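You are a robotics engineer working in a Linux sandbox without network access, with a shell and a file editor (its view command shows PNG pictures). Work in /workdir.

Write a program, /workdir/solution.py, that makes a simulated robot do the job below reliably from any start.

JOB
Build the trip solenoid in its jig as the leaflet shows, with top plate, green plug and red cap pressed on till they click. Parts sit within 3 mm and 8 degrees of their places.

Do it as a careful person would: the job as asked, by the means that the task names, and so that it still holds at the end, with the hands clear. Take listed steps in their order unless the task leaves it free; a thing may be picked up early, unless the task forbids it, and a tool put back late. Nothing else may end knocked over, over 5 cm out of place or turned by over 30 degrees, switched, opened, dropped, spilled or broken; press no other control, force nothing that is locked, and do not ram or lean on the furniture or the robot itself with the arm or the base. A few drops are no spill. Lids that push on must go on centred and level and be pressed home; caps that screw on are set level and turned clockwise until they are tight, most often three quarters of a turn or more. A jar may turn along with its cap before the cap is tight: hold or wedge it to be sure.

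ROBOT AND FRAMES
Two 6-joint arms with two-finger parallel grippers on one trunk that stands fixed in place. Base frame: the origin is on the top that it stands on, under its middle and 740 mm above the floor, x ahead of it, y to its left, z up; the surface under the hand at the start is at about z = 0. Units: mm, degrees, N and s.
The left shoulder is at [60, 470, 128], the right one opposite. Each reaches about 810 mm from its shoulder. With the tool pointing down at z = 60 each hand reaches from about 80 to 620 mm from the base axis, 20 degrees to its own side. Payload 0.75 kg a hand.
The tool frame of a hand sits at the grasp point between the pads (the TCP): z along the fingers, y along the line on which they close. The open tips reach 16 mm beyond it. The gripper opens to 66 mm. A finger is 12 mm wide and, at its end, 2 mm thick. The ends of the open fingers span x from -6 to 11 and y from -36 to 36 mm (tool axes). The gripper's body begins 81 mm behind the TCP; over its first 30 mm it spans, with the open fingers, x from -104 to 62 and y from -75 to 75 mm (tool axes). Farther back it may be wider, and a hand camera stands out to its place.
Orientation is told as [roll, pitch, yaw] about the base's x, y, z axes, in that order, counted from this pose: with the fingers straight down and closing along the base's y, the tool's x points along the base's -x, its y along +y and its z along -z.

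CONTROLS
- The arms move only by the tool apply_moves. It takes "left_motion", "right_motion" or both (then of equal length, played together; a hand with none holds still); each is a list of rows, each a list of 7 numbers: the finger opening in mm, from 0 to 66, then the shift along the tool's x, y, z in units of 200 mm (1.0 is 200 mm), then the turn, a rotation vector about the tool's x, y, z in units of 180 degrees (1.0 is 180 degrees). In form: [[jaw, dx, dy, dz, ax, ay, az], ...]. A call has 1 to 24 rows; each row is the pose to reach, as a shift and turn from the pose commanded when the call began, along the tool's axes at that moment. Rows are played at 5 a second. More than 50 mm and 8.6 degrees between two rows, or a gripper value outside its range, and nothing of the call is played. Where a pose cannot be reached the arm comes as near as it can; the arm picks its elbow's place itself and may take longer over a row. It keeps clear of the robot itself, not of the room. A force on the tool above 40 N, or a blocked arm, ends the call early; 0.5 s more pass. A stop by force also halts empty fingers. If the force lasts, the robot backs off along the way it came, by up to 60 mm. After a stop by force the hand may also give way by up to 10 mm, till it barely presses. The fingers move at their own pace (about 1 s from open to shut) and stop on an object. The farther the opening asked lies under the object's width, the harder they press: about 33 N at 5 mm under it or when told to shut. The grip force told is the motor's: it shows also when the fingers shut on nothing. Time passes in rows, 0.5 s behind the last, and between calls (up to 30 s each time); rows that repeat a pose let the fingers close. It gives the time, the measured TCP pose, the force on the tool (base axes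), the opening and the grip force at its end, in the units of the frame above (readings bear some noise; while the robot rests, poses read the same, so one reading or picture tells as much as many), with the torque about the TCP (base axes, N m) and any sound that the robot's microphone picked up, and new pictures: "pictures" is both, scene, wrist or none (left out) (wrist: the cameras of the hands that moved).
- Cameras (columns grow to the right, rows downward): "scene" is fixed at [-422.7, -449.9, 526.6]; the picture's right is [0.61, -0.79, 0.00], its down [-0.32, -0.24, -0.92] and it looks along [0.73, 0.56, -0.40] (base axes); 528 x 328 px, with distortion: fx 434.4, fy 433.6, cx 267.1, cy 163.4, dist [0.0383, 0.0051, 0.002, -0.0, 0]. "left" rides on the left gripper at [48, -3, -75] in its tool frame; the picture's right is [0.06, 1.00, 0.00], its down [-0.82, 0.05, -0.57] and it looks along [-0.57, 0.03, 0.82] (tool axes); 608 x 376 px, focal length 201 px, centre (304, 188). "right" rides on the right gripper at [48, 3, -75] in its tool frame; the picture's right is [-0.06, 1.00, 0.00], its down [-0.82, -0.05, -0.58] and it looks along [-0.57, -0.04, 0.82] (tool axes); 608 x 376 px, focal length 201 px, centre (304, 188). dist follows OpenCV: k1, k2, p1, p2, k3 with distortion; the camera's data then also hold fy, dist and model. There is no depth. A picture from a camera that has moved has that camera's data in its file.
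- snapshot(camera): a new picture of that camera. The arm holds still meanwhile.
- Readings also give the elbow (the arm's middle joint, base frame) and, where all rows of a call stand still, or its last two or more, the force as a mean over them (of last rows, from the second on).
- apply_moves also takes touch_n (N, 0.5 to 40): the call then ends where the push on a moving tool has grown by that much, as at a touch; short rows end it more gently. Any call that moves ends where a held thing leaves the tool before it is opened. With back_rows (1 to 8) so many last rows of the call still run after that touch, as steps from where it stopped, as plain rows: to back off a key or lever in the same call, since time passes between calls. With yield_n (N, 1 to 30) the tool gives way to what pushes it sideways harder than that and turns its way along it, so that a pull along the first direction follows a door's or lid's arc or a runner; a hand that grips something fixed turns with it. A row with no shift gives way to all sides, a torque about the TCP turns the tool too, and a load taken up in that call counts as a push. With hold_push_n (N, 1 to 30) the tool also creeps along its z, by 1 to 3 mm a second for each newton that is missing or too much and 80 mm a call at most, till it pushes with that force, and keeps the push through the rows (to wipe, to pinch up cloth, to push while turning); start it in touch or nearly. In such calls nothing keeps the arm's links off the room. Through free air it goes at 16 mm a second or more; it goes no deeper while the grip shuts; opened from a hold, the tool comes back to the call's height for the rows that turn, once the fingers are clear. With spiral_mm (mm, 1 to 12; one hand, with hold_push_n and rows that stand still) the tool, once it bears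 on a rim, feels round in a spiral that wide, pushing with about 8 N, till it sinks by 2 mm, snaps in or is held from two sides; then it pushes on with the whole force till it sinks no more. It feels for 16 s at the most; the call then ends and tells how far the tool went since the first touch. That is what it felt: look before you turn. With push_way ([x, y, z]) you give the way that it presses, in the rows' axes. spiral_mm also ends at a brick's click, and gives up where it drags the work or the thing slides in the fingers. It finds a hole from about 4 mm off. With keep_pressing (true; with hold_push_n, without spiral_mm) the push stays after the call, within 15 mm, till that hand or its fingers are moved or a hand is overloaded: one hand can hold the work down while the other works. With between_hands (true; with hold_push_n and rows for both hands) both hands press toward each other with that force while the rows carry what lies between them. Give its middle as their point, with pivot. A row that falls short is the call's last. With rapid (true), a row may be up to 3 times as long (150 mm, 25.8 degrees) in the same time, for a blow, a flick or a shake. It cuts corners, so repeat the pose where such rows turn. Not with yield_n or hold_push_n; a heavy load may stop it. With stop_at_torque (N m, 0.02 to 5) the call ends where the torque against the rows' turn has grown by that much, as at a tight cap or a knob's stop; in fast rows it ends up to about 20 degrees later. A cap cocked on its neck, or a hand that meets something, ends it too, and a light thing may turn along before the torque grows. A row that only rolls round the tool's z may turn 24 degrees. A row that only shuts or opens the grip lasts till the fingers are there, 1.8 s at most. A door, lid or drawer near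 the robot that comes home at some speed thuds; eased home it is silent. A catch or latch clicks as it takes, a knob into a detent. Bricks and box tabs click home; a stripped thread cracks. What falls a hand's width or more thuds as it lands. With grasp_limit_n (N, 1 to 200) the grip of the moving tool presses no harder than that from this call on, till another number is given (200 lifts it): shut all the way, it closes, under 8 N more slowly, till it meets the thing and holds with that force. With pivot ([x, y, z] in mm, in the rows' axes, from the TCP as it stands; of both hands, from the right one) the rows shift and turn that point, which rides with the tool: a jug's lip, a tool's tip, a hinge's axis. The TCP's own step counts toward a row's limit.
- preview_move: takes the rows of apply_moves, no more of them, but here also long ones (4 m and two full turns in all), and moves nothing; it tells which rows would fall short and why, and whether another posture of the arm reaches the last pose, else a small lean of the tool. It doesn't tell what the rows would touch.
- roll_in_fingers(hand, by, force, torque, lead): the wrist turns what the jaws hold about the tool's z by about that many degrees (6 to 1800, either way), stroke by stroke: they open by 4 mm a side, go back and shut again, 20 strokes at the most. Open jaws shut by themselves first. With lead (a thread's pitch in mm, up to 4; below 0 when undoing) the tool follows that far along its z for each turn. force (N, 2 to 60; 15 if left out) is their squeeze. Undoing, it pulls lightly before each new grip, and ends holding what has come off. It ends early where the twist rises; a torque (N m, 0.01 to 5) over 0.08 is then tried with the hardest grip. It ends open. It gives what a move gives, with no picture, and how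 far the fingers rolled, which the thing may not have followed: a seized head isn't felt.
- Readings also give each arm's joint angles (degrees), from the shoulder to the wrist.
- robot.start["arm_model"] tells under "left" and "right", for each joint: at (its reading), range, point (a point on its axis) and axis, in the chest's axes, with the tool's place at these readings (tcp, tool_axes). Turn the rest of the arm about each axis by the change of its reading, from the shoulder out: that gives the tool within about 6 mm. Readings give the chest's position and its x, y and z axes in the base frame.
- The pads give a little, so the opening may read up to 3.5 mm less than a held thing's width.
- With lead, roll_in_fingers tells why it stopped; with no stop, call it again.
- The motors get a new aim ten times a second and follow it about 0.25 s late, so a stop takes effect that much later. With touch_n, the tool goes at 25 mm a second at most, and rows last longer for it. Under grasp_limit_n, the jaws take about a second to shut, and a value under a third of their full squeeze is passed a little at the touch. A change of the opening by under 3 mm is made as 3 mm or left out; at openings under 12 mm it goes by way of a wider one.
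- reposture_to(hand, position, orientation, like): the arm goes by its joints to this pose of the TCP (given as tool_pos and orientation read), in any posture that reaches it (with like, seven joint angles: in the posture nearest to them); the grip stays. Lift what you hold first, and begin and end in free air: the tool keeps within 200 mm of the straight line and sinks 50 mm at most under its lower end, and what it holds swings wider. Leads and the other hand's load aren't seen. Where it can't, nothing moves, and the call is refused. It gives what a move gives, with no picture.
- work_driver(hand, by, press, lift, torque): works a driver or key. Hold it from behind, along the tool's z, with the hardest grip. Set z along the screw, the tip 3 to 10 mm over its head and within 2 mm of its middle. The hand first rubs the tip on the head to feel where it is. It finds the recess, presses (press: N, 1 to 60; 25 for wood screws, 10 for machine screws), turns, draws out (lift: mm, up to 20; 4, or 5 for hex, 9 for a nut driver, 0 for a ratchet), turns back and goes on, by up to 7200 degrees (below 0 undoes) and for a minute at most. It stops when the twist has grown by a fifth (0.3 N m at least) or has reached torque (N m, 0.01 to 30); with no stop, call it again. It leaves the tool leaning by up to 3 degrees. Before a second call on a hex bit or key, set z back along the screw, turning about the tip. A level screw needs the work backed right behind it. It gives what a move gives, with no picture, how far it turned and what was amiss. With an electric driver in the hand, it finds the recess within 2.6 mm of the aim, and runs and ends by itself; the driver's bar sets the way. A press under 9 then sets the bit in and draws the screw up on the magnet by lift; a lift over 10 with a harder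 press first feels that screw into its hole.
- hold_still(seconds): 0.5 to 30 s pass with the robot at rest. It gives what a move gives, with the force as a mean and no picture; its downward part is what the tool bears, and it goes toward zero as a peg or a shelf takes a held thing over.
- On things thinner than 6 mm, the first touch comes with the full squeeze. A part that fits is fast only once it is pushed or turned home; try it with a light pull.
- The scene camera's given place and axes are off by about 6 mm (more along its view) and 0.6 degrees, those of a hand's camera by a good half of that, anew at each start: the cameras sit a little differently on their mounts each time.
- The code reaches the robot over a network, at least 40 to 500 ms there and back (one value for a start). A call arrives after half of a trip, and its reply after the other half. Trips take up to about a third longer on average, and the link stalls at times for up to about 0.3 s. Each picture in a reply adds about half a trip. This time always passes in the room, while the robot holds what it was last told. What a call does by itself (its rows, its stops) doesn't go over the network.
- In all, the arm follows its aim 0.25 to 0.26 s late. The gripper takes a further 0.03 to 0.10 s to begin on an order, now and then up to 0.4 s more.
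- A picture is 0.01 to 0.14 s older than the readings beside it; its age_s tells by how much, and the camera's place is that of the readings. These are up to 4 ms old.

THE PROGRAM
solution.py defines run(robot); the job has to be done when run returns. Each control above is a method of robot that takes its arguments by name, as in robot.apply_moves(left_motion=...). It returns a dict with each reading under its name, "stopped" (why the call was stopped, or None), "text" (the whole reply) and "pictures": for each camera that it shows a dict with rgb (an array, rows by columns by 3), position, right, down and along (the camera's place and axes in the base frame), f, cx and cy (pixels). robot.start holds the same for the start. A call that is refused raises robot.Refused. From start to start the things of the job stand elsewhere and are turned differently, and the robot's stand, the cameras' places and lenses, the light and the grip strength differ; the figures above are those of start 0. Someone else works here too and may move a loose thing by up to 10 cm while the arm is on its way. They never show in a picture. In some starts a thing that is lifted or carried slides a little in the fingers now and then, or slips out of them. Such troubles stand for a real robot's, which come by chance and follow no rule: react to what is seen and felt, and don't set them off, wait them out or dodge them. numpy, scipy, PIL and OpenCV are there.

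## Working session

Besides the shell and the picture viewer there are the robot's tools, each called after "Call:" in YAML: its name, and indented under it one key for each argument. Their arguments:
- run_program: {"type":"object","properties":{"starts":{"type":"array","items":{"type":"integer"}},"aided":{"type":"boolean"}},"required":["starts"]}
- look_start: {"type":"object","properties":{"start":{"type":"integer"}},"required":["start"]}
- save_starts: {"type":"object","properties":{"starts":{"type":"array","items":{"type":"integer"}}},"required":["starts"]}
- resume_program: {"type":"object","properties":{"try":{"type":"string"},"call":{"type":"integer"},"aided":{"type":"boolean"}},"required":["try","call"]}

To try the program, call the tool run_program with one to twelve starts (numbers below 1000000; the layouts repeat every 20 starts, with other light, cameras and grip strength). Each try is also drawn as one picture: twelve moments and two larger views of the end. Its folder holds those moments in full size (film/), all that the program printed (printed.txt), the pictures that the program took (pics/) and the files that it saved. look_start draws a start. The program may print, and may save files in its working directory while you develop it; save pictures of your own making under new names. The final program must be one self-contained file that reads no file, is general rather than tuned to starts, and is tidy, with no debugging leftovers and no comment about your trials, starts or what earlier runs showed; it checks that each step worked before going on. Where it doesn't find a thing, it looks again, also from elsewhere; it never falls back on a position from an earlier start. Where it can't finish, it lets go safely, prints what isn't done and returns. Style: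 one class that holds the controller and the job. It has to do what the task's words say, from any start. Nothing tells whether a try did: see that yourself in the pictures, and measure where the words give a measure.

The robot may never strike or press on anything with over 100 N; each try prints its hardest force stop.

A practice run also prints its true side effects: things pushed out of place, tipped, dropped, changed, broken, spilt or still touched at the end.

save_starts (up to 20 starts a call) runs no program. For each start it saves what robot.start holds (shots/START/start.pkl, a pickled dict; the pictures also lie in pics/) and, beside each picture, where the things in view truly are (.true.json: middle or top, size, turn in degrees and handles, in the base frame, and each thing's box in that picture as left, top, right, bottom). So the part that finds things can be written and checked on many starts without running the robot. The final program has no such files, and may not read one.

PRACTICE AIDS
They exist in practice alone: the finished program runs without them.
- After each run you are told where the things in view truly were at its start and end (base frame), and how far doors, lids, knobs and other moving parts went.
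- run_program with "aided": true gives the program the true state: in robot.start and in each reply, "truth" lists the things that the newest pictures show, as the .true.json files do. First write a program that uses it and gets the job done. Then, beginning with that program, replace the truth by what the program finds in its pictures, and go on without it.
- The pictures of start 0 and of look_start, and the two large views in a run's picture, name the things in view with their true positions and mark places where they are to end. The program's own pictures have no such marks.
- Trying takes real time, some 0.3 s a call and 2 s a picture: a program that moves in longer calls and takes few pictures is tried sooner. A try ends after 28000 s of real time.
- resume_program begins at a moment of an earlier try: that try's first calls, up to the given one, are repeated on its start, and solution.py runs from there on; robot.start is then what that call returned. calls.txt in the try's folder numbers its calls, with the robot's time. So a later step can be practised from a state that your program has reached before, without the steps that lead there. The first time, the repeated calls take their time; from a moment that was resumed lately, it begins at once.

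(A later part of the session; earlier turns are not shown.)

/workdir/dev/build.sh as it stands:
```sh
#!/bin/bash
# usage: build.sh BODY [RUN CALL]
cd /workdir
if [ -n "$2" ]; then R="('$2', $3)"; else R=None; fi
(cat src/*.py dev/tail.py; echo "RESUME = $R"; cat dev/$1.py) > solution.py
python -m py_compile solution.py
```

```bash
cd /workdir; cat dev/body_slip.py; cat dev/tail.py; cat dev/tr.sh; ls runs | tail -12
```

```text
_travel = SolenoidBuilder.travel
DROP = []
def travel(self, arm, goal, picture=False):
    if arm.held and arm.held.part.name in DROP:
        DROP.remove(arm.held.part.name); self.make_room(arm); arm.parked = False
        path = self.route(arm, goal); k = min(int(RNG.integers(*ROWS)), len(path) - 1)
        aims = [q + arm.sag for q in path[:k + 2]]; real = self.robot.apply_moves; jaw = min(66, arm.held.width + 7)
        def spoilt(**kw):
            for row in kw[arm.name + '_motion'][-3:]: row[0] = jaw
            return real(**kw)
        self.robot.apply_moves = spoilt
        try: self.play(arm, aims)
        finally: del self.robot.apply_moves
        say('DROPPED', arm.held.part.name, k, len(path), self.foot(arm)); raise Setback(f'injected drop of the {arm.held.part.name}')
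    return _travel(self, arm, goal, picture)
SolenoidBuilder.travel = travel
ROWS = (1, 6)
_install = SolenoidBuilder.install
def install(self, part):
    _install(self, part)
    if LOOK:
        say('CHECKLOOK'); names = list(PARTS); shot = self.peer((self.jig @ part.seat)[:3, 3], (0, -30, 30), 0, 90)
        self.find_in_jig(part, shot, [part.seat[2, 3] + 1.5 * part.clicks, *part.gates])
        for nxt in [PARTS[n] for n in names[names.index(part.name) + 1:][:1]]: self.find_in_jig(nxt, shot, [nxt.seat[2, 3] + 1.5 * nxt.clicks, *nxt.gates])
SolenoidBuilder.install = install
LOOK = True
def body(j):
    global RNG
    RNG = np.random.default_rng(int(abs(j.robot.start['left_tool_pos'][0] * 1000 + j.robot.start['right_tool_pos'][1] * 10)))
    j.prepare(); j.prepare = lambda: None
    DROP.extend(RNG.choice(list(PARTS), 4, replace=False).tolist()); print('drop', DROP)
    j.build()

import pickle, time, os, sys, functools, traceback
np.set_printoptions(precision=2, suppress=True, linewidth=200)
class Rec:
    def __init__(s, robot):
        s.r = robot; s.start = robot.start; s.Refused = robot.Refused; s.n = 0; s.last = robot.start; s.truth = {}; s.text = []
    def __getattr__(s, name):
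        def call(**kw):
            res = getattr(s.r, name)(**kw); s.n += 1
            if 't' in res: s.last = res
            for t in res.get('truth', []): s.truth[t['name'].split()[-1]] = (s.n, t)
            odd = [l for l in res['text'].split('\n') if not l.startswith(('t:', 'left_', 'right_', 'chest', 'left joints', 'right joints', 'stops so far'))]
            if odd and name != 'snapshot': say('   TEXT', ' / '.join(odd)[:400])
            return res
        return call
J = None; DEPTH = [0]; LOG = []; OV = []
def say(*a):
    line = f"[{J.robot.n if J else 0}] " + ' ' * DEPTH[0] + ' '.join(str(x) for x in a); LOG.append(line)
    with open('trace.txt', 'a') as f: f.write(line + '\n')
def wrap(name, after=None, before=None):
    f = getattr(SolenoidBuilder, name)
    @functools.wraps(f)
    def g(self, *a, **k):
        ctx = before(self, *a, **k) if before else None
        DEPTH[0] += 1
        try: r = f(self, *a, **k)
        except Setback as e: DEPTH[0] -= 1; say(name, 'SETBACK', e); raise
        DEPTH[0] -= 1
        if after: after(self, r, ctx, *a, **k)
        return r
    setattr(SolenoidBuilder, name, g)
def overlay(j, view, shape, label, size=300):
    P, uv, n = j.outline(view, shape)
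    if not len(uv): return
    off, g = j.nearest_edges(j.smoothed(view.shot), uv, n, 1.5)
    u, v = (uv.max(0) + uv.min(0)) / 2; half = (uv.max(0) - uv.min(0)).max() * .62 + 8; sc = size / 2 / half
    M = np.array([[-sc, 0, (u + half) * sc], [0, -sc, (v + half) * sc]], float)
    im = cv2.warpAffine((255 * (view.shot.rgb / 255.) ** .75).astype('uint8'), M, (size, size), flags=cv2.INTER_CUBIC)
    for p, o, gg in zip(uv, off, g):
        a = M @ [*p, 1]; cv2.circle(im, (int(a[0] * 16), int(a[1] * 16)), 10, (0, 255, 0) if abs(o) < .7 and gg > .017 else (255, 0, 255), -1, cv2.LINE_AA, 4)
    for c, w in (((0, 0, 0), 3), ((255, 255, 0), 1)): cv2.putText(im, label, (3, 13), 0, .45, c, w, cv2.LINE_AA)
    os.makedirs('ov', exist_ok=True); OV.append(0); cv2.imwrite(f'ov/{j.robot.n:04d}_{len(OV):03d}_{label.split()[1]}.jpg', im[..., ::-1])
FITS = []
def nameof(shape): return next((p.name for p in PARTS.values() if p.shape is shape), 'jig')
def a_fit(j, r, c, views, shape, guess, *a, **k):
    j.lastfit = r
    if j.jig is None or not solids(shape): return
    caller = sys._getframe(2).f_code.co_name
    if caller != 'sight_seat' and sys._getframe(4).f_code.co_name not in ('examine', 'glance', '<listcomp>', '<genexpr>'): overlay(j, views[-1], placed(shape, r.pose), f"{j.robot.n} {nameof(shape)} {caller} {r.support:.2f}")
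    FITS.append(dict(n=j.robot.n, caller=caller, name=nameof(shape), pose=r.pose, guess=guess, support=r.support, tool=j.tool(views[-1].shot.arm, views[-1].shot.q), q=views[-1].shot.q, width=views[-1].shot.width, arm=views[-1].shot.arm.name, mount=views[-1].shot.arm.mount))
def truth(j, name):
    n, t = j.robot.truth.get(name, (0, None))
    return f"truth@{n} {t['centre']} z{t['foot_top_z']} tilt{t['tilt']} yaw{t['yaw']}" if t else ''
def heldtxt(T): return f"{T[:3,3]} axis {np.degrees(T[:2,2])}"
def snapshot_state(j, tag):
    state = {k: v for k, v in j.__dict__.items() if k not in ('robot', 'prepare')}
    pickle.dump(state, open(f'state_{j.robot.n}.pkl', 'wb')); say('STATE', tag, j.robot.n, 't', j.robot.last['t'])
wrap('fit', a_fit)
DATA = []
def keep(j, kind, shot, **k):
    a = shot.arm
    DATA.append(dict(kind=kind, n=shot.n, k=shot.k, arm=a.name, q=shot.q, width=shot.width, focal=shot.focal, centre=shot.centre, mount=a.mount, offsets=a.offsets, links=a.links, shoulder=a.shoulder,
                     jig=j.jig, leaflet=j.leaflet, loose=dict(j.loose), seated=dict(j.seated), truth={n: t for n, (m, t) in j.robot.truth.items() if m == shot.n}, **k))
SHOTS = []
def a_shot(j, r, c, *a, **k): r.n = j.robot.n; r.k = len(SHOTS); SHOTS.append(0)
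_shot = SolenoidBuilder.shot; SolenoidBuilder.shot = lambda self, arm, reply: _shot(arm, reply); wrap('shot', a_shot)
def a_track(j, r, c, part, shot, guess, slack, level=None):
    if slack != 7:
        keep(j, 'track', shot, name=part.name, guess=guess, slack=slack, level=level, pose=r.pose, score=r.score)
        say('track', part.name, f"{r.pose[:3,3]} moved {gap(guess, r.pose)[[0,1,2,5]]} score {r.score:.2f} sup {r.support:.2f}/{r.count}", truth(j, part.name))
    else: EX.append((r.score, r.pose, shot))
EX = []
def a_examine(j, r, c, part, where):
    if EX:
        for shot in {id(e[2]): e[2] for e in EX}.values():
            keep(j, 'examine', shot, name=part.name, guess=where, pose=r)
            if r is not None: overlay(j, j.view(shot), placed(part.shape, r), f"{j.robot.n} {part.name} examine")
        EX.sort(key=lambda e: -e[0])
    say('EXAMINE', part.name, where[:3, 3], '->', None if r is None else f"{r[:3,3]} up {r[:3,2]}", [{round(angle(p[:3, 2], Z) / 90): round(float(s), 2) for s, p, sh in EX[::-1] if sh.n == n} for n in sorted({e[2].n for e in EX})], truth(j, part.name)); EX.clear()
wrap('track', a_track); wrap('examine', a_examine); wrap('examine_plug', a_examine)
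AS = []
wrap('track_askew', lambda j, r, c, part, view, *a: AS.append((r.score, r.pose, view.shot)))
def a_askew(j, r, c, part, where):
    for shot in {id(e[2]): e[2] for e in AS}.values():
        best = max((e for e in AS if e[2] is shot), key=lambda e: e[0]); keep(j, 'askew', shot, name=part.name, guess=where, pose=r)
        overlay(j, j.view(shot), placed(part.shape, best[1]), f"{shot.n} {part.name} askew {best[0]:.2f}")
    say('ASKEW', part.name, where[:3, 3], '->', None if r is None else f"{carry(r, corners_of(part.shape).mean(0))} tilt {angle(r[:3,2], Z):.0f}", [sorted((round(float(s), 2) for s, p, sh in AS if sh.n == n), reverse=True)[:3] for n in sorted({e[2].n for e in AS})], truth(j, part.name)); AS.clear()
wrap('examine_askew', a_askew)
def a_hold(j, r, c, arm, shot):
    keep(j, 'hold', shot, name=arm.held.part.name, guess=c, pose=arm.held.pose, taken=arm.held.taken)
    say('hold', f"w{arm.width}", heldtxt(arm.held.pose), 'd', gap(c, arm.held.pose), f"sup {r[1].support:.2f}/{r[1].count}", truth(j, arm.held.part.name))
wrap('check_hold', a_hold, lambda j, arm, shot: arm.held.pose)
def a_slide(j, r, c, arm, shot):
    DATA[-1]['pose'] = arm.held.pose
    if j.lastfit.pose is arm.held.pose: say('SLID', heldtxt(arm.held.pose), 'd', gap(c, arm.held.pose), f"sup {j.lastfit.support:.2f}")
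wrap('check_slide', a_slide, lambda j, arm, shot: arm.held.pose); wrap('shift_to_top', lambda j, *a: say('THUMB'))
wrap('sight_jig', lambda j, r, c, shot, *a, **k: j.jig is not None and setattr(j, 'sj', (r, f"sup {j.lastfit.support:.2f}/{j.lastfit.count}")))
wrap('sight_seat', lambda j, r, c, shot, *a, **k: say('jig', None if r is None else f"{gap(j.jig, r, 50 * Z)} yoke {gap(j.sj[0], r)[[0, 1, 5]]} {j.lastfit.support:.2f}", j.sj[1]))
PRES = []; wrap('presence', lambda j, r, *a: PRES.append(round(float(r), 2)))
def a_injig(j, r, c, part, shot, heights):
    keep(j, 'injig', shot, name=part.name, pose=r)
    say('INJIG', part.name, None if r is None else gap(part.seat, r), [round(float(f["support"]), 2) for f in FITS[-len(heights):]], PRES.pop() if PRES else '', truth(j, part.name))
wrap('find_in_jig', a_injig)
wrap('candidates', lambda j, r, c, part, shots, rests, *a: (len(shots) > 1 or (r and norm(r[0][1][:2, 3] - j.loose.get(part.name, r[0][1])[:2, 3]) > 30)) and say('cand', part.name, [(round(float(s), 2), *p[:2, 3].round().astype(int).tolist()) for s, p in r[:4]]))
wrap('settle', lambda j, r, c, arm, goal, point, tol: j.robot.n > c[1] and say('settle', c[0][:3], '->', gap(j.tool(arm), goal, point), j.robot.n - c[1], 'calls'), lambda j, arm, goal, point, tol: (gap(j.tool(arm), goal, point), j.robot.n))
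wrap('descend', lambda j, r, c, arm, goal: say('descend', f"{c:.1f} to {goal[2,3]:.1f} short {r:.1f} xy", gap(goal, j.tool(arm) @ arm.held.pose)[[0, 1, 3, 4, 5]], 'F', arm.force), lambda j, arm, goal: j.foot(arm)[2])
wrap('feel', lambda j, r, c, arm, seat, gate: say('FEEL', arm.held.part.name, gap(c, arm.held.pose)[:3], f'rise {seat.rise:.2f}'), lambda j, arm, *a: arm.held.pose)
wrap('thread', lambda j, r, c, arm, seat, gate: say('THREAD', arm.held.part.name, f"{gate:.0f} at {j.height(arm, seat):.1f} calls", j.robot.n - c), lambda j, arm, *a: j.robot.n)
wrap('feed', lambda j, r, c, arm, seat, goal: j.robot.n > c and say('feed', f"{goal:.0f} at {j.height(arm, seat):.1f} calls", j.robot.n - c, gap(j.above(seat, goal), j.tool(arm) @ arm.held.pose)[[0, 1, 3, 4, 5]], 'F', arm.force), lambda j, arm, *a: j.robot.n)
wrap('lean', lambda j, r, c, arm, rest, point, force: say('lean', force, 'moved', gap(c, j.tool(arm), point)[:3], 'F', arm.force, 'w', arm.width), lambda j, arm, *a: j.tool(arm))
wrap('travel', lambda j, r, c, arm, goal, *a, **k: say('travel', arm.name, goal[:3, 3], 'err', gap(j.tool(arm), goal)[:3]))
wrap('plan', lambda j, r, c, part, *a, **k: say('PLAN', part.name, None) if r is None else say('PLAN', part.name, r.arm.name, 'seats' if r.seats else r.goal[:3, 3], f"cost {r.cost:.1f} tilt {angle((r.start @ r.grip.tool)[:3,2], -Z):.0f}"))
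wrap('let_go', lambda j, r, c, arm, *a, **k: say('let_go', c, truth(j, c)), lambda j, arm, *a, **k: arm.held.part.name)
wrap('install', None, lambda j, part: part.name in j.seated or snapshot_state(j, part.name))
wrap('calibrate_joints', lambda j, r, c: len(j.seated) and say('CALIB', j.jig[:2, 3], j.arms[0].offsets, j.arms[1].offsets, len(j.sightings)))
wrap('screws_show', lambda j, r, *a: r and say('screws show')); wrap('advance'); wrap('recover')
MOVES = []
wrap('play', lambda j, r, c, arm, aims, *a, **k: MOVES.append((j.robot.n, arm.name, c[0], c[1], np.array(aims), arm.q, np.r_[arm.force, j.robot.last[arm.name + '_moment']], arm.sag, arm.friction, [f.name for f in traceback.extract_stack()[-12:] if f.name not in ('g', '<lambda>', '<genexpr>')])), lambda j, arm, *a, **k: (arm.q, arm.aim))
def run(robot):
    global J
    J = j = SolenoidBuilder.__new__(SolenoidBuilder) if RESUME else SolenoidBuilder(Rec(robot)); t0 = time.process_time()
    if RESUME:
        j.robot = Rec(robot); j.attempts = []
        j.__dict__.update(pickle.load(open(f'/workdir/runs/{RESUME[0]}/state_{RESUME[1]}.pkl', 'rb'))); j.robot.n = RESUME[1]; j.prepare = lambda: None; j.troubled = False
    try: body(j)
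    except Exception: say(traceback.format_exc()); print(traceback.format_exc()[-600:])
    pickle.dump((DATA, MOVES), open('data.pkl', 'wb'))
    print('calls', j.robot.n, 't', j.robot.last['t'], 'cpu', round(time.process_time() - t0), 'seated', list(j.seated))
#!/bin/bash
# tr.sh RUN FROM TO [pattern] [exclude]
awk -v a=$2 -v b=$3 '{n=substr($1,2)+0} n>=a && n<=b' /workdir/runs/$1/trace.txt | grep -E "${4:-.}" | grep -vE "${5:-settle|travel|jig \[|stops so far: [0-9]+, the hardest at [0-9]+ N$}" | sed -E 's/np.float64\(([^)]*)\)/\1/g; s/ +/ /g; s/\.0([],])/\1/g; s/\[ /[/g' | cut -c1-${W:-170}
042_start402
042_start403
042_start404
042_start405
042_start406
042_start417
043_start402
043_start403
043_start404
043_start407
043_start408
043_start409
```

```bash
cd /workdir; sed -i 's/^LOOK = True/LOOK = False/' dev/body_slip.py; dev/build.sh body_slip; cat src/*.py | awk 'length>120'
```

```text
(no output)
```

Call:
run_program:
  starts: [404,410,411,412,413,414,415,416]
  aided: true

```text
start 404: the program ran to its end; ended at 882 s after 366 calls; force stops 0; side effects: none; picture: runs/044_start404/film.png
truly, at the start (base frame, mm): iron core middle [179.0, 149.0, 16.0], turned 39.0 degrees; return spring middle [130.0, -70.0, 8.0], turned -1.0 degrees; solenoid coil middle [194.0, 274.0, 24.0], turned -114.0 degrees; solenoid plunger middle [287.0, -105.0, 24.0], turned -133.0 degrees; top plate middle [196.0, -123.0, 8.0], turned -7.0 degrees; terminal plug middle [249.0, 146.0, 7.0], turned -174.0 degrees; striker cap middle [315.0, 45.0, 9.0], turned -74.0 degrees; solenoid yoke middle [242.0, 50.0, 41.0], turned -90.0 degrees; leaflet middle [470.0, 108.0, 133.0], turned -86.0 degrees
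truly, at the end (base frame, mm): solenoid coil middle [241.0, 50.0, 40.0], turned -91.0 degrees; top plate middle [250.0, 50.0, 73.0], turned 90.0 degrees; terminal plug middle [220.0, 50.0, 43.0], turned 90.0 degrees; striker cap middle [250.0, 50.0, 99.0], turned -20.0 degrees; leaflet middle [470.0, 108.0, 133.0], turned -86.0 degrees; solenoid yoke middle [242.0, 50.0, 41.0], turned -90.0 degrees
drop ['plug', 'core', 'cap', 'coil']
Trying again: injected drop of the core
Trying again: injected drop of the coil
Trying again: injected drop of the plug
Trying again: injected drop of the cap
The solenoid is built.
calls 366 t 881.6 cpu 57 seated ['core', 'spring', 'coil', 'plunger', 'plate', 'plug', 'cap']

start 410: the program ran to its end; ended at 861 s after 347 calls; force stops 0; side effects: none; picture: runs/044_start410/film.png
truly, at the start (base frame, mm): iron core middle [394.0, 145.0, 16.0], turned 83.0 degrees; return spring middle [299.0, 371.0, 8.0], turned 137.0 degrees; solenoid coil middle [133.0, 211.0, 24.0], turned 111.0 degrees; solenoid plunger middle [294.0, 251.0, 24.0], turned 31.0 degrees; top plate middle [155.0, 38.0, 8.0], turned 106.0 degrees; terminal plug middle [166.0, 117.0, 7.0], turned -2.0 degrees; striker cap middle [274.0, -228.0, 9.0], turned 133.0 degrees; solenoid yoke middle [292.0, 100.0, 41.0], turned -90.0 degrees; leaflet middle [540.0, 65.0, 133.0], turned -94.0 degrees
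truly, at the end (base frame, mm): solenoid coil middle [291.0, 100.0, 40.0], turned -90.0 degrees; top plate middle [300.0, 100.0, 73.0], turned 90.0 degrees; terminal plug middle [270.0, 100.0, 43.0], turned 91.0 degrees; striker cap middle [300.0, 100.0, 99.0], turned 153.0 degrees; solenoid yoke middle [292.0, 100.0, 41.0], turned -90.0 degrees
drop ['plunger', 'plug', 'coil', 'cap']
Trying again: injected drop of the coil
Trying again: injected drop of the plunger
Trying again: injected drop of the plug
Trying again: injected drop of the cap
The solenoid is built.
calls 347 t 860.6 cpu 57 seated ['core', 'spring', 'coil', 'plunger', 'plate', 'plug', 'cap']

start 411: the program ran to its end; ended at 865 s after 355 calls; force stops 0; side effects: none; picture: runs/044_start411/film.png
truly, at the start (base frame, mm): iron core middle [255.0, 126.0, 16.0], turned -3.0 degrees; return spring middle [376.0, 297.0, 8.0], turned -54.0 degrees; solenoid coil middle [326.0, 229.0, 24.0], turned -180.0 degrees; solenoid plunger middle [280.0, 194.0, 24.0], turned 11.0 degrees; top plate middle [402.0, -42.0, 8.0], turned -159.0 degrees; terminal plug middle [202.0, 24.0, 7.0], turned -168.0 degrees; striker cap middle [271.0, 54.0, 9.0], turned -86.0 degrees; solenoid yoke middle [342.0, 100.0, 41.0], turned -90.0 degrees; leaflet middle [612.0, 115.0, 133.0], turned -74.0 degrees
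truly, at the end (base frame, mm): solenoid coil middle [342.0, 99.0, 40.0], turned -89.0 degrees; top plate middle [350.0, 100.0, 73.0], turned -90.0 degrees; terminal plug middle [320.0, 99.0, 43.0], turned 91.0 degrees; striker cap middle [351.0, 99.0, 99.0], turned -164.0 degrees; solenoid yoke middle [342.0, 100.0, 41.0], turned -90.0 degrees
drop ['plunger', 'cap', 'coil', 'plate']
Trying again: injected drop of the coil
Trying again: injected drop of the plunger
Trying again: injected drop of the plate
Trying again: injected drop of the cap
The solenoid is built.
calls 355 t 865.0 cpu 57 seated ['core', 'spring', 'coil', 'plunger', 'plate', 'plug', 'cap']

start 412: the program ran to its end; ended at 966 s after 425 calls; force stops 0; side effects: none; picture: runs/044_start412/film.png
truly, at the start (base frame, mm): iron core middle [361.0, 92.0, 16.0], turned -15.0 degrees; return spring middle [284.0, -49.0, 8.0], turned -177.0 degrees; solenoid coil middle [380.0, 185.0, 24.0], turned -142.0 degrees; solenoid plunger middle [276.0, 112.0, 24.0], turned -126.0 degrees; top plate middle [128.0, -261.0, 8.0], turned -29.0 degrees; terminal plug middle [355.0, -260.0, 7.0], turned -36.0 degrees; striker cap middle [168.0, -189.0, 9.0], turned 5.0 degrees; solenoid yoke middle [342.0, -50.0, 41.0], turned -90.0 degrees; leaflet middle [594.0, -81.0, 133.0], turned -91.0 degrees
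truly, at the end (base frame, mm): solenoid coil middle [341.0, -50.0, 40.0], turned -89.0 degrees; solenoid plunger middle [350.0, -50.0, 76.0], turned -157.0 degrees; top plate middle [350.0, -50.0, 73.0], turned -89.0 degrees; terminal plug middle [320.0, -50.0, 43.0], turned 90.0 degrees; striker cap middle [350.0, -50.0, 99.0], turned 4.0 degrees; solenoid yoke middle [342.0, -50.0, 41.0], turned -90.0 degrees
drop ['coil', 'plate', 'core', 'plug']
Trying again: injected drop of the core
Trying again: injected drop of the coil
Trying again: the coil seems to have been moved
Trying again: injected drop of the plate
Trying again: injected drop of the plug
The solenoid is built.
calls 425 t 966.3 cpu 62 seated ['core', 'spring', 'coil', 'plunger', 'plate', 'plug', 'cap']

start 413: the program ran to its end; ended at 983 s after 400 calls; force stops 0; side effects: none; picture: runs/044_start413/film.png
truly, at the start (base frame, mm): iron core middle [204.0, 187.0, 16.0], turned 54.0 degrees; return spring middle [162.0, -102.0, 8.0], turned -108.0 degrees; solenoid coil middle [286.0, 210.0, 24.0], turned 86.0 degrees; solenoid plunger middle [8.0, 116.0, 24.0], turned 135.0 degrees; top plate middle [300.0, -105.0, 8.0], turned -121.0 degrees; terminal plug middle [320.0, 91.0, 7.0], turned -29.0 degrees; striker cap middle [110.0, 123.0, 9.0], turned 58.0 degrees; leaflet middle [492.0, 141.0, 133.0], turned -84.0 degrees; solenoid yoke middle [242.0, 100.0, 41.0], turned -90.0 degrees
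truly, at the end (base frame, mm): solenoid coil middle [242.0, 99.0, 40.0], turned -90.0 degrees; top plate middle [250.0, 100.0, 73.0], turned -90.0 degrees; terminal plug middle [220.0, 99.0, 43.0], turned 90.0 degrees; striker cap middle [250.0, 100.0, 99.0], turned 38.0 degrees; solenoid yoke middle [242.0, 100.0, 41.0], turned -90.0 degrees; leaflet middle [492.0, 141.0, 133.0], turned -84.0 degrees
drop ['cap', 'spring', 'plate', 'core']
Trying again: injected drop of the core
Trying again: injected drop of the spring
Trying again: injected drop of the plate
Trying again: injected drop of the cap
The solenoid is built.
calls 400 t 982.7 cpu 50 seated ['core', 'spring', 'coil', 'plunger', 'plate', 'plug', 'cap']

start 414: the program ran to its end; ended at 1148 s after 402 calls; force stops 0; side effects: none; picture: runs/044_start414/film.png
truly, at the start (base frame, mm): iron core middle [422.0, -39.0, 16.0], turned 72.0 degrees; return spring middle [281.0, -146.0, 8.0], turned 19.0 degrees; solenoid coil middle [389.0, 183.0, 24.0], turned -37.0 degrees; solenoid plunger middle [211.0, -190.0, 24.0], turned -82.0 degrees; top plate middle [429.0, -410.0, 8.0], turned 167.0 degrees; terminal plug middle [267.0, -392.0, 7.0], turned -96.0 degrees; striker cap middle [430.0, -325.0, 9.0], turned 29.0 degrees; solenoid yoke middle [342.0, -100.0, 41.0], turned -90.0 degrees; leaflet middle [594.0, -23.0, 133.0], turned -97.0 degrees
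truly, at the end (base frame, mm): solenoid coil middle [340.0, -100.0, 40.0], turned -91.0 degrees; solenoid plunger middle [350.0, -100.0, 76.0], turned -106.0 degrees; top plate middle [350.0, -100.0, 73.0], turned -90.0 degrees; terminal plug middle [319.0, -100.0, 43.0], turned 89.0 degrees; striker cap middle [350.0, -100.0, 99.0], turned -57.0 degrees; solenoid yoke middle [342.0, -100.0, 41.0], turned -90.0 degrees
drop ['plunger', 'spring', 'coil', 'cap']
Trying again: injected drop of the spring
Trying again: injected drop of the coil
Trying again: injected drop of the plunger
Trying again: the right arm was stopped (stopped in row 6 (right hand): the held thing left the tool; the commanded pose is now the measured one)
Trying again: the right arm was stopped (stopped in row 8 (right hand): the held thing left the tool; the commanded pose is now the measured one)
Trying again: injected drop of the cap
The solenoid is built.
calls 402 t 1147.8 cpu 65 seated ['core', 'spring', 'coil', 'plunger', 'plate', 'plug', 'cap']

start 415: the program ran to its end; ended at 2108 s after 588 calls; force stops 0; side effects: none; picture: runs/044_start415/film.png
truly, at the start (base frame, mm): iron core middle [106.0, -14.0, 16.0], turned -18.0 degrees; return spring middle [227.0, 64.0, 8.0], turned -14.0 degrees; solenoid coil middle [303.0, 205.0, 24.0], turned 76.0 degrees; solenoid plunger middle [385.0, -168.0, 24.0], turned 13.0 degrees; top plate middle [193.0, -108.0, 8.0], turned 5.0 degrees; terminal plug middle [293.0, 89.0, 7.0], turned 104.0 degrees; striker cap middle [490.0, -197.0, 9.0], turned -16.0 degrees; leaflet middle [509.0, 108.0, 133.0], turned -82.0 degrees; solenoid yoke middle [292.0, 0.0, 41.0], turned -90.0 degrees
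truly, at the end (base frame, mm): iron core middle [301.0, -1.0, 27.0], turned -61.0 degrees; return spring middle [302.0, -1.0, 44.0], turned -68.0 degrees; solenoid coil middle [367.0, 266.0, 21.0], turned 89.0 degrees; solenoid plunger middle [385.0, -168.0, 24.0], turned 13.0 degrees; top plate middle [193.0, -108.0, 8.0], turned 5.0 degrees; terminal plug middle [293.0, 89.0, 7.0], turned 104.0 degrees; striker cap middle [490.0, -197.0, 9.0], turned -16.0 degrees; leaflet middle [511.0, 108.0, 133.0], turned -83.0 degrees
drop ['cap', 'plunger', 'coil', 'plug']
Trying again: injected drop of the coil
Trying again: the right arm cannot reach a pose
Trying again: the right arm cannot reach a pose
Trying again: the right arm cannot reach a pose
Trying again: the right arm cannot reach a pose
Trying again: the right arm cannot reach a pose
Trying again: the right arm cannot reach a pose
Trying again: the right arm cannot reach a pose
Trying again: the right arm cannot reach a pose
Trying again: the right arm cannot reach a pose
Trying again: the right arm cannot reach a pose
Trying again: the right arm cannot reach a pose
Trying again: the right arm cannot reach a pose
Trying again: the right arm cannot reach a pose
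Trying again: the right arm cannot reach a pose
Trying again: the right arm cannot reach a pose
Not done, as too many tries have failed. Still to be put in: coil, plunger, plate, plug, cap.
calls 588 t 2108.3 cpu 158 seated ['core', 'spring']

start 416: the program ran to its end; ended at 895 s after 326 calls; force stops 0; side effects: none; picture: runs/044_start416/film.png
truly, at the start (base frame, mm): iron core middle [181.0, 285.0, 16.0], turned -70.0 degrees; return spring middle [360.0, 198.0, 8.0], turned 119.0 degrees; solenoid coil middle [398.0, 453.0, 24.0], turned 42.0 degrees; solenoid plunger middle [452.0, 171.0, 24.0], turned 124.0 degrees; top plate middle [274.0, -17.0, 8.0], turned -103.0 degrees; terminal plug middle [426.0, -214.0, 7.0], turned -31.0 degrees; striker cap middle [158.0, -102.0, 9.0], turned -113.0 degrees; solenoid yoke middle [342.0, 100.0, 41.0], turned -90.0 degrees
truly, at the end (base frame, mm): solenoid coil middle [341.0, 99.0, 40.0], turned -90.0 degrees; top plate middle [350.0, 100.0, 73.0], turned -90.0 degrees; terminal plug middle [320.0, 99.0, 43.0], turned 91.0 degrees; striker cap middle [350.0, 100.0, 99.0], turned 112.0 degrees; solenoid yoke middle [342.0, 100.0, 41.0], turned -90.0 degrees
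drop ['plunger', 'spring', 'plug', 'core']
Trying again: injected drop of the core
Trying again: injected drop of the spring
Trying again: injected drop of the plunger
Trying again: injected drop of the plug
The solenoid is built.
calls 326 t 894.5 cpu 94 seated ['core', 'spring', 'coil', 'plunger', 'plate', 'plug', 'cap']
```

```bash
cd /workdir; grep -n "DROPPED" runs/044_start415/trace.txt; N=$(grep DROPPED runs/044_start415/trace.txt | head -1 | sed -E 's/^\[([0-9]+)\].*/\1/'); W=220 dev/tr.sh 044_start415 $N $((N+75)) . 'settle|jig \[' | head -70
```

```text
75:[90]   DROPPED coil 4 28 [294.52 186.43  97.73]
[90] DROPPED coil 4 28 [294.52 186.43 97.73]
[90] advance SETBACK injected drop of the coil
[94] travel left [214.85 252.96 190. ] err [0.83 -0.61 -2.94]
[95] travel left [214.85 118.62 190. ] err [-0.95 1.24 3.48]
[95] cand coil []
[114] cand coil []
[126] advance SETBACK the right arm cannot reach a pose
[127] travel left [214.85 252.96 190. ] err [0.82 -0.02 1.52]
[128] travel left [214.85 118.62 190. ] err [3.23 1.97 0.3 ]
[128] cand coil []
[147] cand coil []
[159] advance SETBACK the right arm cannot reach a pose
[160] travel left [214.85 252.96 190. ] err [1.4 1.28 1.01]
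[161] travel left [214.85 118.62 190. ] err [1.34 0.66 1.2 ]
[161] cand coil []
```

```bash
cd /workdir; cat src/c_arms.py
```

```text
class Unfinished(Exception):
    """A step that cannot be done."""


class Setback(Exception):
    """A try that went wrong and may be made again."""


class Overload(Setback):
    """A move that the force limit has stopped."""


class SolenoidBuilder:
    """Arm control, vision, planning and the assembly steps."""

    def __init__(self, robot):
        self.robot = robot
        self.arms = [self.make_arm(name) for name in ("left", "right")]
        self.jig = self.leaflet = self.subject = None
        self.loose, self.lost, self.seated = {}, {}, {}
        self.sightings, self.attempts = [], []
        self.clicked = self.troubled = False

    # ------------------------------------------------------------------------- kinematics

    def make_arm(self, name):
        """An arm's links, camera mount and state, from what the robot tells at the start."""
        start = self.robot.start
        model = start["arm_model"][name]
        shoulder, elbow, wrist = np.array(model["point"])[[1, 3, 5]]
        arm = Record(name=name, side=np.sign(shoulder[1]), jaw=OPEN, held=None, parked=False,
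                     shoulder=shoulder + start["chest position"], offsets=np.zeros(6), friction=FRICTION,
                     links=(norm(elbow - shoulder), norm(wrist - elbow), norm(model["tcp"] - wrist)))
        self.read(arm, start)
        self.resync(arm)
        picture = start["pictures"][name]
        axes = np.array([picture[key] for key in ("right", "down", "along")]).T
        camera = pose(picture["position"], Rotation.from_matrix(axes).as_rotvec(degrees=True))
        arm.mount = inv(self.forward(arm, arm.q)) @ camera
        return arm

    @staticmethod
    def forward(arm, q):
        upper, fore, hand = arm.links
        return (pose(arm.shoulder, q[0] * Z) @ pose(turn=q[1] * Y) @ pose(upper * Z, q[2] * Y)
                @ pose(fore * Z, q[3] * Z) @ pose(turn=q[4] * Y) @ pose(hand * Z, q[5] * Z))

    @staticmethod
    def inverse(arm, tool):
        """Waist, shoulder, elbow, forearm roll, wrist and spin angles for a tool pose."""
        upper, fore, hand = arm.links
        wrist = carry(tool, -hand * Z) - arm.shoulder
        bend = np.arccos(np.clip((wrist @ wrist - upper ** 2 - fore ** 2) / (2 * upper * fore), -1, 1))
        lean = (np.arctan2(norm(wrist[:2]), wrist[2])
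                - np.arctan2(fore * np.sin(bend), upper + fore * np.cos(bend)))
        q = np.degrees([np.arctan2(wrist[1], wrist[0]), lean, bend])
        rest = (pose(turn=q[0] * Z) @ pose(turn=(q[1] + q[2]) * Y))[:3, :3].T @ tool[:3, :3]
        return np.r_[q, np.degrees([np.arctan2(rest[1, 2], rest[0, 2]), np.arccos(min(1, rest[2, 2])),
                                    np.arctan2(rest[2, 1], -rest[2, 0])])]

    def tool(self, arm, q=None):
        """Where the tool truly is when the joints read q."""
        return self.forward(arm, (arm.q if q is None else q) + arm.offsets)

    def joints(self, arm, tool):
        """The joint readings that put the tool there, or None out of reach."""
        q = self.inverse(arm, tool) - arm.offsets
        return q if ((q > JOINT_RANGE[0]) & (q < JOINT_RANGE[1])).all() else None

    def jacobian(self, arm, point):
        now = self.tool(arm)
        return np.array([gap(now, self.tool(arm, arm.q + step), point) for step in 0.1 * np.eye(6)]).T / 0.1

    # ------------------------------------------------------------------------ arm control

    def read(self, arm, reply):
        turn = Rotation.from_euler("xyz", reply[arm.name + "_orientation"], degrees=True)
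        tool = pose(reply[arm.name + "_tool_pos"], turn.as_rotvec(degrees=True)) @ hand_pose(ORIGIN)
        arm.q = self.inverse(arm, tool)
        arm.width = reply[arm.name + "_width"]
        arm.force = np.array(reply[arm.name + "_wrist_force"])

    @staticmethod
    def resync(arm):
        """Starts the book-keeping of the commanded pose afresh from the readings."""
        arm.aim, arm.sag = arm.q.copy(), np.zeros(6)
        arm.doubt = np.array([np.diag([1.0, (0.25 * width) ** 2]) for width in FRICTION])

    def ask(self, control, **arguments):
        """Calls one of the robot's controls and listens for a click."""
        try:
            reply = control(**arguments)
        except self.robot.Refused as refusal:
            raise Setback(f"a call was refused: {refusal}") from None
        sounds = reply["text"].partition("heard")[2]
        self.clicked |= "snap" in sounds or "click" in sounds
        return reply

    def play(self, arm, aims, picture=False):
        """Commands these joint angles, one a row, and returns the last reply."""
        rows, before = [], arm.aim
        for aim in aims:
            step = gap(self.forward(arm, before), self.forward(arm, aim))
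            count = int(max(norm(step[:3]) / 45, norm(step[3:]) / 8)) + 1
            rows += list(np.linspace(before, aim, count + 1)[1:])
            before = aim
        while rows:
            batch, rows = rows[:24], rows[24:]
            back = inv(self.forward(arm, arm.aim))
            steps = [back @ self.forward(arm, aim) for aim in batch]
            motion = [np.r_[arm.jaw, step[:3, 3] / 200, turn_of(step) / 180].tolist() for step in steps]
            reply = self.ask(self.robot.apply_moves, **{arm.name + "_motion": motion},
                             pictures="wrist" if picture and not rows else "none")
            arm.aim = batch[-1]
            self.read(arm, reply)
            if reply["stopped"]:
                self.resync(arm)
                trouble = Overload if "force" in reply["stopped"] else Setback
                raise trouble(f"the {arm.name} arm was stopped ({reply['stopped']})")
        return reply

    def drive(self, arm, path, picture=False, free=True):
        """Leads the joint readings along a path.

        A joint moves only once its command is ahead of it by its sag and its friction. That lead
        is added for each joint that is to move, and learnt anew from every move through free air.
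        """
        start, before, heading, aims = arm.q, arm.q, np.zeros(6), []
        for q in path:
            heading = np.where(abs(q - before) > 0.015, np.sign(q - before), heading)
            aims.append(q + arm.sag + heading * arm.friction)
            before = q
        # The robot skips a very small step. A step inside the shoulder's friction makes it count.
        last, rest = aims[-1], aims[-1].copy()
        rest[1] = before[1] + arm.sag[1] - 0.4 * arm.friction[1] * (heading[1] or np.sign(arm.aim - arm.q - arm.sag)[1])
        if not heading[1]:
            for aim in aims:
                aim[1] = arm.aim[1]
        reply = self.play(arm, aims + [last] * int(abs(heading[1])) + [rest] * (3 if picture else 2), picture)
        if free:
            self.learn(arm, last - arm.q, heading, abs(arm.q - start)[1:5].max())
        return self.shot(arm, reply) if picture else None

    @staticmethod
    def learn(arm, lead, heading, travelled):
        """A Kalman step on each joint's sag and friction, from the lead that it came to rest with."""
        arm.doubt = arm.doubt + np.multiply.outer((SCATTER * (0.15 + 0.15 * travelled)) ** 2, np.diag([1, 0.05]))
        rule = np.c_[np.maximum(abs(heading), FRICTION < 2 * SCATTER), heading]
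        spread = np.einsum("jab,jb->ja", arm.doubt, rule)
        gain = spread / ((spread * rule).sum(1) + SCATTER ** 2)[:, None]
        surprise = lead - arm.sag - heading * arm.friction
        arm.sag = arm.sag + gain[:, 0] * surprise
        arm.friction = np.clip(arm.friction + gain[:, 1] * surprise, 0.4 * FRICTION, 2 * FRICTION)
        arm.doubt = arm.doubt - gain[:, :, None] * spread[:, None]

    def straight(self, arm, start, goal, stride=30.0):
        """Joint readings along a straight line of the tool, easing in at its end; None if it has gaps."""
        end = self.joints(arm, goal)
        if end is None:
            return None
        first = self.tool(arm, start)[:3, 3]
        count = int(max(norm(goal[:3, 3] - first) / stride, abs(end - start).max() / 7)) + 1
        path = []
        for share in np.r_[np.arange(0.7, count - 0.5), count - 0.15] / count:
            tool = self.tool(arm, start + share * (end - start))
            tool[:3, 3] = first + share * (goal[:3, 3] - first)
            q = self.joints(arm, tool)
            path.append(start + share * (end - start) if q is None else q)
        return path + [end]

    def slide(self, arm, goal, stride=8.0, picture=False, free=True):
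        path = self.straight(arm, arm.q, goal, stride)
        if path is None:
            raise Setback(f"the {arm.name} arm cannot reach a pose")
        return self.drive(arm, path, picture, free)

    def grip(self, arm, jaw, picture=False):
        arm.jaw = float(jaw)
        reply = self.play(arm, [arm.aim] * 4, picture)
        return self.shot(arm, reply) if picture else None
```

```bash
cd /workdir; ls runs/044_start415/pics | sed -n 1,400p | grep png | awk -F_ '$1+0>=88 && $1+0<=116' | tr '\n' ' '; python - <<'EOF'
import glob
from PIL import Image
fs=sorted(glob.glob('runs/044_start415/pics/*.png'))
print(len(fs), fs[:3])
EOF
cat src/d_vision.py
```

```text
100_left.png 107_left.png 110_left.png 111_left.png 112_left.png 115_left.png 430 ['runs/044_start415/pics/000_left.png', 'runs/044_start415/pics/000_right.png', 'runs/044_start415/pics/000_scene.png']

    # ------------------------------------------------------------------------------ vision

    @staticmethod
    def shot(arm, reply):
        picture = reply["pictures"][arm.name]
        return Record(arm=arm, q=arm.q, width=arm.width, rgb=picture["rgb"], focal=picture["f"],
                      centre=np.array([picture["cx"], picture["cy"]]) - 0.5, labels=None, edges=None)

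    @staticmethod
    def smoothed(shot):
        return cv2.GaussianBlur(shot.rgb.astype("f4") / 255, (0, 0), 0.6)

    @staticmethod
    def tones(shot):
        return cv2.GaussianBlur(np.sqrt(shot.rgb.astype("f4") / 255), (0, 0), 0.8)

    def labels(self, shot):
        """Each pixel's colour class, judged against the mat's own tint."""
        if shot.labels is None:
            tones = self.tones(shot) + 0.01
            some = tones[::4, ::4].reshape(-1, 3)
            mat = some[(some[:, 2] > 1.1 * some[:, 0]) & (some[:, 2] > 0.55)]
            if len(mat) > 100:
                tones *= MAT_TONE / np.median(mat, 0)
            red, green, blue = np.log(tones).transpose(2, 0, 1)
            u, v = red - green + 0.06, green - blue + 0.05
            hue, vivid = np.degrees(np.arctan2(v, u)), np.hypot(u, v) > 0.24
            shot.labels = np.select(
                [tones.max(2) < 0.42, vivid & (abs(hue) < 20), vivid & (hue >= 20) & (hue < 55),
                 vivid & (hue >= 55) & (hue < 110), vivid & (hue >= 110), tones.max(2) < 0.55,
                 u + v > -0.02], [DARK, RED, ORANGE, YELLOW, GREEN, DARK, PALE], MAT).astype("u1")
            view = self.view(shot)
            shot.labels[self.cover(view, view.fingers)] = HIDDEN
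            shot.labels[[0, -1]] = shot.labels[:, [0, -1]] = HIDDEN
        return shot.labels

    def edge_maps(self, shot):
        """How clear an edge lies at each pixel, for eight directions of its normal."""
        if shot.edges is None:
            tones, maps = self.tones(shot), []
            dx, dy = cv2.Sobel(tones, -1, 1, 0), cv2.Sobel(tones, -1, 0, 1)
            xx, xy, yy = (cv2.transform(a * b, np.ones((1, 3))) for a, b in ((dx, dx), (dx, dy), (dy, dy)))
            for c, s in circle(16)[:8, :2].tolist():
                maps.append(np.sqrt(abs(c * c * xx + 2 * c * s * xy + s * s * yy)))
            shot.edges = np.array([cv2.GaussianBlur(np.clip(maps[k] - maps[k - 4], 0, 0.4), (0, 0), 1.0) * 600
                                   for k in range(8)]).astype("u1")
        return shot.edges

    def view(self, shot, blockers=(), tool=None):
        """A shot with its camera's pose and with what may stand in the way."""
        tool = self.tool(shot.arm, shot.q) if tool is None else tool
        return Record(shot=shot, camera=tool @ shot.arm.mount, blockers=solids(blockers),
                      fingers=placed(solids(fingers(shot.width)), tool))

    def cover(self, view, shape, margin=1):
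        """The pixels that a shape covers."""
        mask = np.zeros(view.shot.rgb.shape[:2], "u1")
        for item in shape:
            pixels = self.project(view, item.corners)
            if abs(pixels).max() < 30000:
                cv2.fillConvexPoly(mask, cv2.convexHull(pixels.round().astype("i4")), 1)
        return cv2.dilate(mask, np.ones((margin, margin))) > 0

    def labels_at(self, view, pixels):
        labels, (columns, rows) = self.labels(view.shot), np.moveaxis(pixels.round(), -1, 0)
        return labels[rows.clip(0, len(labels) - 1).astype(int), columns.clip(0, labels.shape[1] - 1).astype(int)]

    @staticmethod
    def project(view, points):
        local = carry(inv(view.camera), points)
        return local[..., :2] / np.maximum(local[..., 2:], 1e-3) * view.shot.focal + view.shot.centre

    @staticmethod
    def rays(view, pixels):
        flat = (np.asarray(pixels, float) - view.shot.centre) / view.shot.focal
        return np.c_[flat, np.ones(len(flat))] @ view.camera[:3, :3].T

    @staticmethod
    def framed(view, pixels, margin=3):
        return ((pixels > margin) & (pixels < np.array(view.shot.rgb.shape[1::-1]) - 1 - margin)).all(-1)

    def outline(self, view, shape, every=1):
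        """The visible edge points of a shape, with their pixels and their normals in the picture."""
        eye = view.camera[:3, 3]
        points, tangents = (array[::every] for array in edges_of(shape, eye))
        pixels = self.project(view, points)
        along = self.project(view, points + 0.1 * tangents) - pixels
        seen = self.framed(view, pixels) & (norm(along, axis=1) > 0.01)
        seen[seen] = first_hit(shape, eye, points[seen] - eye, 0.25)[0] > 1
        seen[seen] = first_hit(view.blockers + view.fingers, eye, points[seen] - eye, 0.1)[0] > 1
        along = along[seen] / norm(along[seen], axis=1)[:, None]
        return points[seen], pixels[seen], along[:, ::-1] * (1, -1)

    def search(self, views, shape, guesses, shifts):
        """The guess and shift whose edges match best, as (score, pose)."""
        best = (0.0, guesses[0])
        every = max(1, sum(len(item.points) for item in shape) // 350)
        for guess in guesses:
            total, count = np.zeros(len(shifts)), 8
            for view in views:
                points, _, normals = self.outline(view, placed(shape, guess), every)
                pixels = self.project(view, points + shifts[:, None]).round().astype(int)
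                inside = self.framed(view, pixels, 0)
                bins = np.round(np.arctan2(normals[:, 1], normals[:, 0]) * 8 / np.pi).astype(int) % 8
                total += (self.edge_maps(view.shot)[bins, pixels[..., 1] * inside, pixels[..., 0] * inside]
                          * inside).sum(1)
                count += len(points)
            if total.max() / count > best[0]:
                best = (total.max() / count, pose(shifts[total.argmax()]) @ guess)
        return best

    @staticmethod
    def nearest_edges(image, pixels, normals, reach):
        """Along each normal: how far off the likeliest edge lies, and its contrast."""
        steps = np.arange(-reach - 1.5, reach + 1.6, 0.5)
        profile = 0
        for aside in (-1, 0, 1):
            at = (pixels + aside * normals[:, ::-1] * (1, -1))[:, None] + steps[:, None] * normals[:, None]
            profile += cv2.remap(image, at.astype("f4"), None, cv2.INTER_CUBIC, borderMode=cv2.BORDER_REPLICATE) / 3
        contrast = norm(profile[:, 2:] - profile[:, :-2], axis=2) / np.sqrt(4 * profile.mean((1, 2))[:, None] + 0.02)
        before, middle, after, steps = contrast[:, :-2], contrast[:, 1:-1], contrast[:, 2:], steps[2:-2]
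        merit = (middle > before) * (middle >= after) * np.sqrt(middle) * np.exp(-1.4 * (steps / reach) ** 2)
        peak = np.arange(len(pixels)), merit.argmax(1)
        bend = np.minimum(before[peak] - 2 * middle[peak] + after[peak], -1e-6)
        return (steps[peak[1]] + np.clip(0.25 * (before[peak] - after[peak]) / bend, -0.5, 0.5),
                middle[peak] * (merit[peak] > 0))

    def fit(self, views, shape, guess, spread, pivot, prior=None, reaches=(4, 3, 2, 2, 1.5, 1.5)):
        """Fits a shape's pose to the edges in the views.

        Spread is how far the twist about the pivot may stray from the prior. The result holds the
        pose, the weight of the evidence on that twist, and the share of edge points confirmed.
        """
        prior = guess if prior is None else prior
        stiffness = np.diag(np.asarray(spread, float) ** -2)
        point, images = carry(inv(prior), pivot), [self.smoothed(view.shot) for view in views]
        result = Record(pose=guess, weight=np.zeros((6, 6)), support=0.0, count=0)
        for turn, reach in enumerate(reaches):
            if turn % 3 == 0:
                body = placed(shape, result.pose)
                outlines = [self.outline(view, body) for view in views]
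                outlines = [(carry(inv(result.pose), points), normals) for points, _, normals in outlines]
            centre, rows = carry(result.pose, point), []
            for view, image, (points, normals) in zip(views, images, outlines):
                if len(points):
                    points = carry(result.pose, points)
                    pixels = self.project(view, points)
                    slope = np.array([((self.project(view, points + 0.01 * axis) - pixels) * normals).sum(1)
                                      for axis in (X, Y, Z)]).T / 0.01
                    rows.append(np.column_stack([slope, np.radians(np.cross(points - centre, slope)),
                                                 *self.nearest_edges(image, pixels, normals, reach)]))
            if not rows:
                break
            rows = np.vstack(rows)
            slopes, offsets, trust = rows[:, :6], rows[:, 6], np.clip((rows[:, 7] - 0.012) / 0.05, 0, 1)
            twist, strayed = np.zeros(6), gap(prior, result.pose, point)
            for _ in range(4):
                weights = trust / (1 + ((offsets - slopes @ twist) / (0.3 * reach)) ** 2)
                result.weight = slopes.T @ (slopes * weights[:, None])
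                twist = np.linalg.solve(result.weight + stiffness,
                                        slopes.T @ (weights * offsets) - stiffness @ strayed)
            result.pose = nudged(result.pose, twist, centre)
            result.support = np.mean((abs(offsets - slopes @ twist) < 0.7) & (trust > 0.1))
            result.count = len(rows)
        return result

    def likeness(self, view, shape, slack):
        """Matches a shape's colours, and the mat round it, up to slack mm from where it is put.

        Gives the score from 0 to 1, the best level shift, and the pixels that show the shape.
        """
        corners, eye = corners_of(shape), view.camera[:3, 3]
        outermost = self.project(view, corners)
        if not self.framed(view, outermost.mean(0), -30) or np.ptp(outermost) > 2000:
            return 0.0, ORIGIN, 0.0
        margin = 2 + 0.15 * np.ptp(outermost, axis=0).min()
        low, high = outermost.min(0) - margin, outermost.max(0) + margin
        pixels = low + (high - low) * (grid(1, 1, 0, 1 / 14)[:, :2] + 1) / 2
        rays = self.rays(view, pixels)
        depth, colour = first_hit(shape, eye, rays)
        clear = first_hit(view.blockers, eye, rays)[0] >= depth
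        inside = colour != MAT
        groups = (colour[:, None] == np.unique(colour[inside])).astype("f4")
        shares = groups.sum(0) ** 0.6 / (groups.sum(0) ** 0.6).sum()
        shifts, middle = grid(1, 1, 0, 1 / 6) * slack, corners.mean(0)
        moves = self.project(view, middle + shifts) - self.project(view, middle)
        seen = self.labels_at(view, pixels + moves[:, None])
        agree, shown = RESEMBLANCE[colour, seen] * clear, (seen != HIDDEN) * clear
        scores = (np.exp(np.log(0.05 + 0.95 * (agree @ groups + 1) / (shown @ groups + 2)) @ shares)
                  * np.minimum(1, (shown & inside).sum(1) / (0.6 * inside.sum() + 1))
                  * ((agree * ~inside).sum(1) + 1) / ((shown * ~inside).sum(1) + 2))
        best = (scores - 0.002 * norm(shifts, axis=1) / (slack + 1)).argmax()
        return scores[best], shifts[best], (shown[best] & inside).mean() * np.prod(high - low)

    def presence(self, view, shape):
        """How much better the colours match with a shape there than with only the blockers behind it, from -1 to 1.

        Dark pixels may be shadows, so they speak only for a dark shape.
        """
        pixels = 2.0 * np.argwhere(self.cover(view, shape)[::2, ::2])[:, ::-1]
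        eye, rays, seen = view.camera[:3, 3], self.rays(view, pixels), self.labels_at(view, pixels)
        (depth, colour), (behind, other) = first_hit(shape, eye, rays), first_hit(view.blockers, eye, rays)
        telling = (depth < behind) & (colour != other) & (seen != HIDDEN)
        gain = (RESEMBLANCE[colour, seen] - RESEMBLANCE[other, seen]) * ((seen != DARK) | (colour == DARK))
        return gain[telling].sum() / (telling.sum() + 1)

    def blobs(self, view, colours, height, join=1):
        """Patches of these colours as (place at that height, area in square mm)."""
        mask = np.isin(self.labels(view.shot), colours) & ~self.cover(view, view.blockers, 5)
        mask = cv2.morphologyEx(mask.astype("u1"), cv2.MORPH_CLOSE, np.ones((join, join)))
        mask = cv2.morphologyEx(mask, cv2.MORPH_OPEN, np.ones((3, 3)))
        _, _, stats, middles = cv2.connectedComponentsWithStats(mask)
        eye, rays, pixels = view.camera[:3, 3], self.rays(view, middles[1:]), stats[1:, cv2.CC_STAT_AREA]
        depths = (height - eye[2]) / np.minimum(rays[:, 2], -1e-6)
        areas = pixels * (depths / view.shot.focal) ** 2 / norm(rays, axis=1)
        good = ((pixels >= 10) & (rays[:, 2] < -0.4 * norm(rays, axis=1))
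                & (first_hit(view.blockers, eye, rays)[0] > depths))
        return list(zip((eye + depths[:, None] * rays)[good], areas[good]))

    # ------------------------------------------------------------------------- calibration

    def calibrate_mount(self, arm, shots):
        """Finds the camera's true place on the hand from the fingers' edges."""
        shape = [item for item in fingers(shots[0].width) if item.planes is None]
        views = [Record(shot=shot, camera=arm.mount, blockers=[], fingers=[]) for shot in shots]
        _, guess = self.search(views, shape, [np.eye(4)], grid(10, 9, 10, 1.25))
        found = self.fit(views, shape, guess, (4, 4, 4, 0.3, 0.3, 0.3), arm.mount[:3, 3], np.eye(4))
        arm.mount = inv(found.pose) @ arm.mount

    def assembly(self, mount=JIG, but=None):
        """The jig, or the yoke alone, with the parts that sit in it, in the jig's frame."""
        return sum((placed(PARTS[name].shape, seat) for name, seat in self.seated.items() if name != but), mount)

    def sight_jig(self, shot, blockers=(), guess=None, slack=1.0):
        """The jig's pose as this shot's arm has to take it here; None if it is not seen well.

        A sighting from a new posture is kept for the calibration of the joints.
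        """
        view, shape = self.view(shot, blockers), self.assembly()
        prior = guess = self.jig if guess is None else guess
        middle, turns = carry(guess, 30 * Z), [ORIGIN]
        depth = swing(Z, view.camera[:3, 3] - middle)
        shifts = carry(depth, grid(5, 5, 3, 1) * (1, 1, 2 * slack)) * norm(view.camera[:3, 3] - middle) / 140
        if slack > 1:
            guess = pose(self.likeness(view, placed(shape, guess), 6 * slack)[1]) @ guess
            turns = grid(1, 1, 1, 1)[::2] * 0.7 * slack
        _, guess = self.search([view], shape, [nudged(guess, np.r_[ORIGIN, turn], middle) for turn in turns], shifts)
        found = self.fit([view], shape, guess, slack * np.array([5, 5, 5, 1.2, 1.2, 1.2]), middle, prior,
                         (4, 3, 3, 2, 2, 1.5, 1.5))
        if found.support < 0.5 or found.count < 300:
            return None
        noise = inv(found.weight / 10 + 1e-4 * np.eye(6)) + np.diag([1.2, 1.2, 1.2, 0.4, 0.4, 0.4]) ** 2
        tool = self.tool(shot.arm, shot.q)
        if all(arm is not shot.arm or abs(q - shot.q).max() > 6 for arm, q, _, _ in self.sightings):
            self.sightings.append((shot.arm, shot.q, inv(tool) @ found.pose, inv(np.linalg.cholesky(noise))))
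        return found.pose

    def calibrate_joints(self):
        """Solves for the joint offsets of both arms and the jig's place from all sightings."""
        def misfit(values):
            self.arms[0].offsets, self.arms[1].offsets = values[:6], values[6:12]
            self.jig = pose((*values[12:], 0))
            return np.concatenate([values[:12] / 2.5] + [
                weight @ gap(self.jig, self.tool(arm, q) @ seen, 30 * Z) for arm, q, seen, weight in self.sightings])

        start = np.r_[self.arms[0].offsets, self.arms[1].offsets, self.jig[:2, 3]]
        return misfit(least_squares(misfit, start, loss="soft_l1", f_scale=2, max_nfev=12).x)
```

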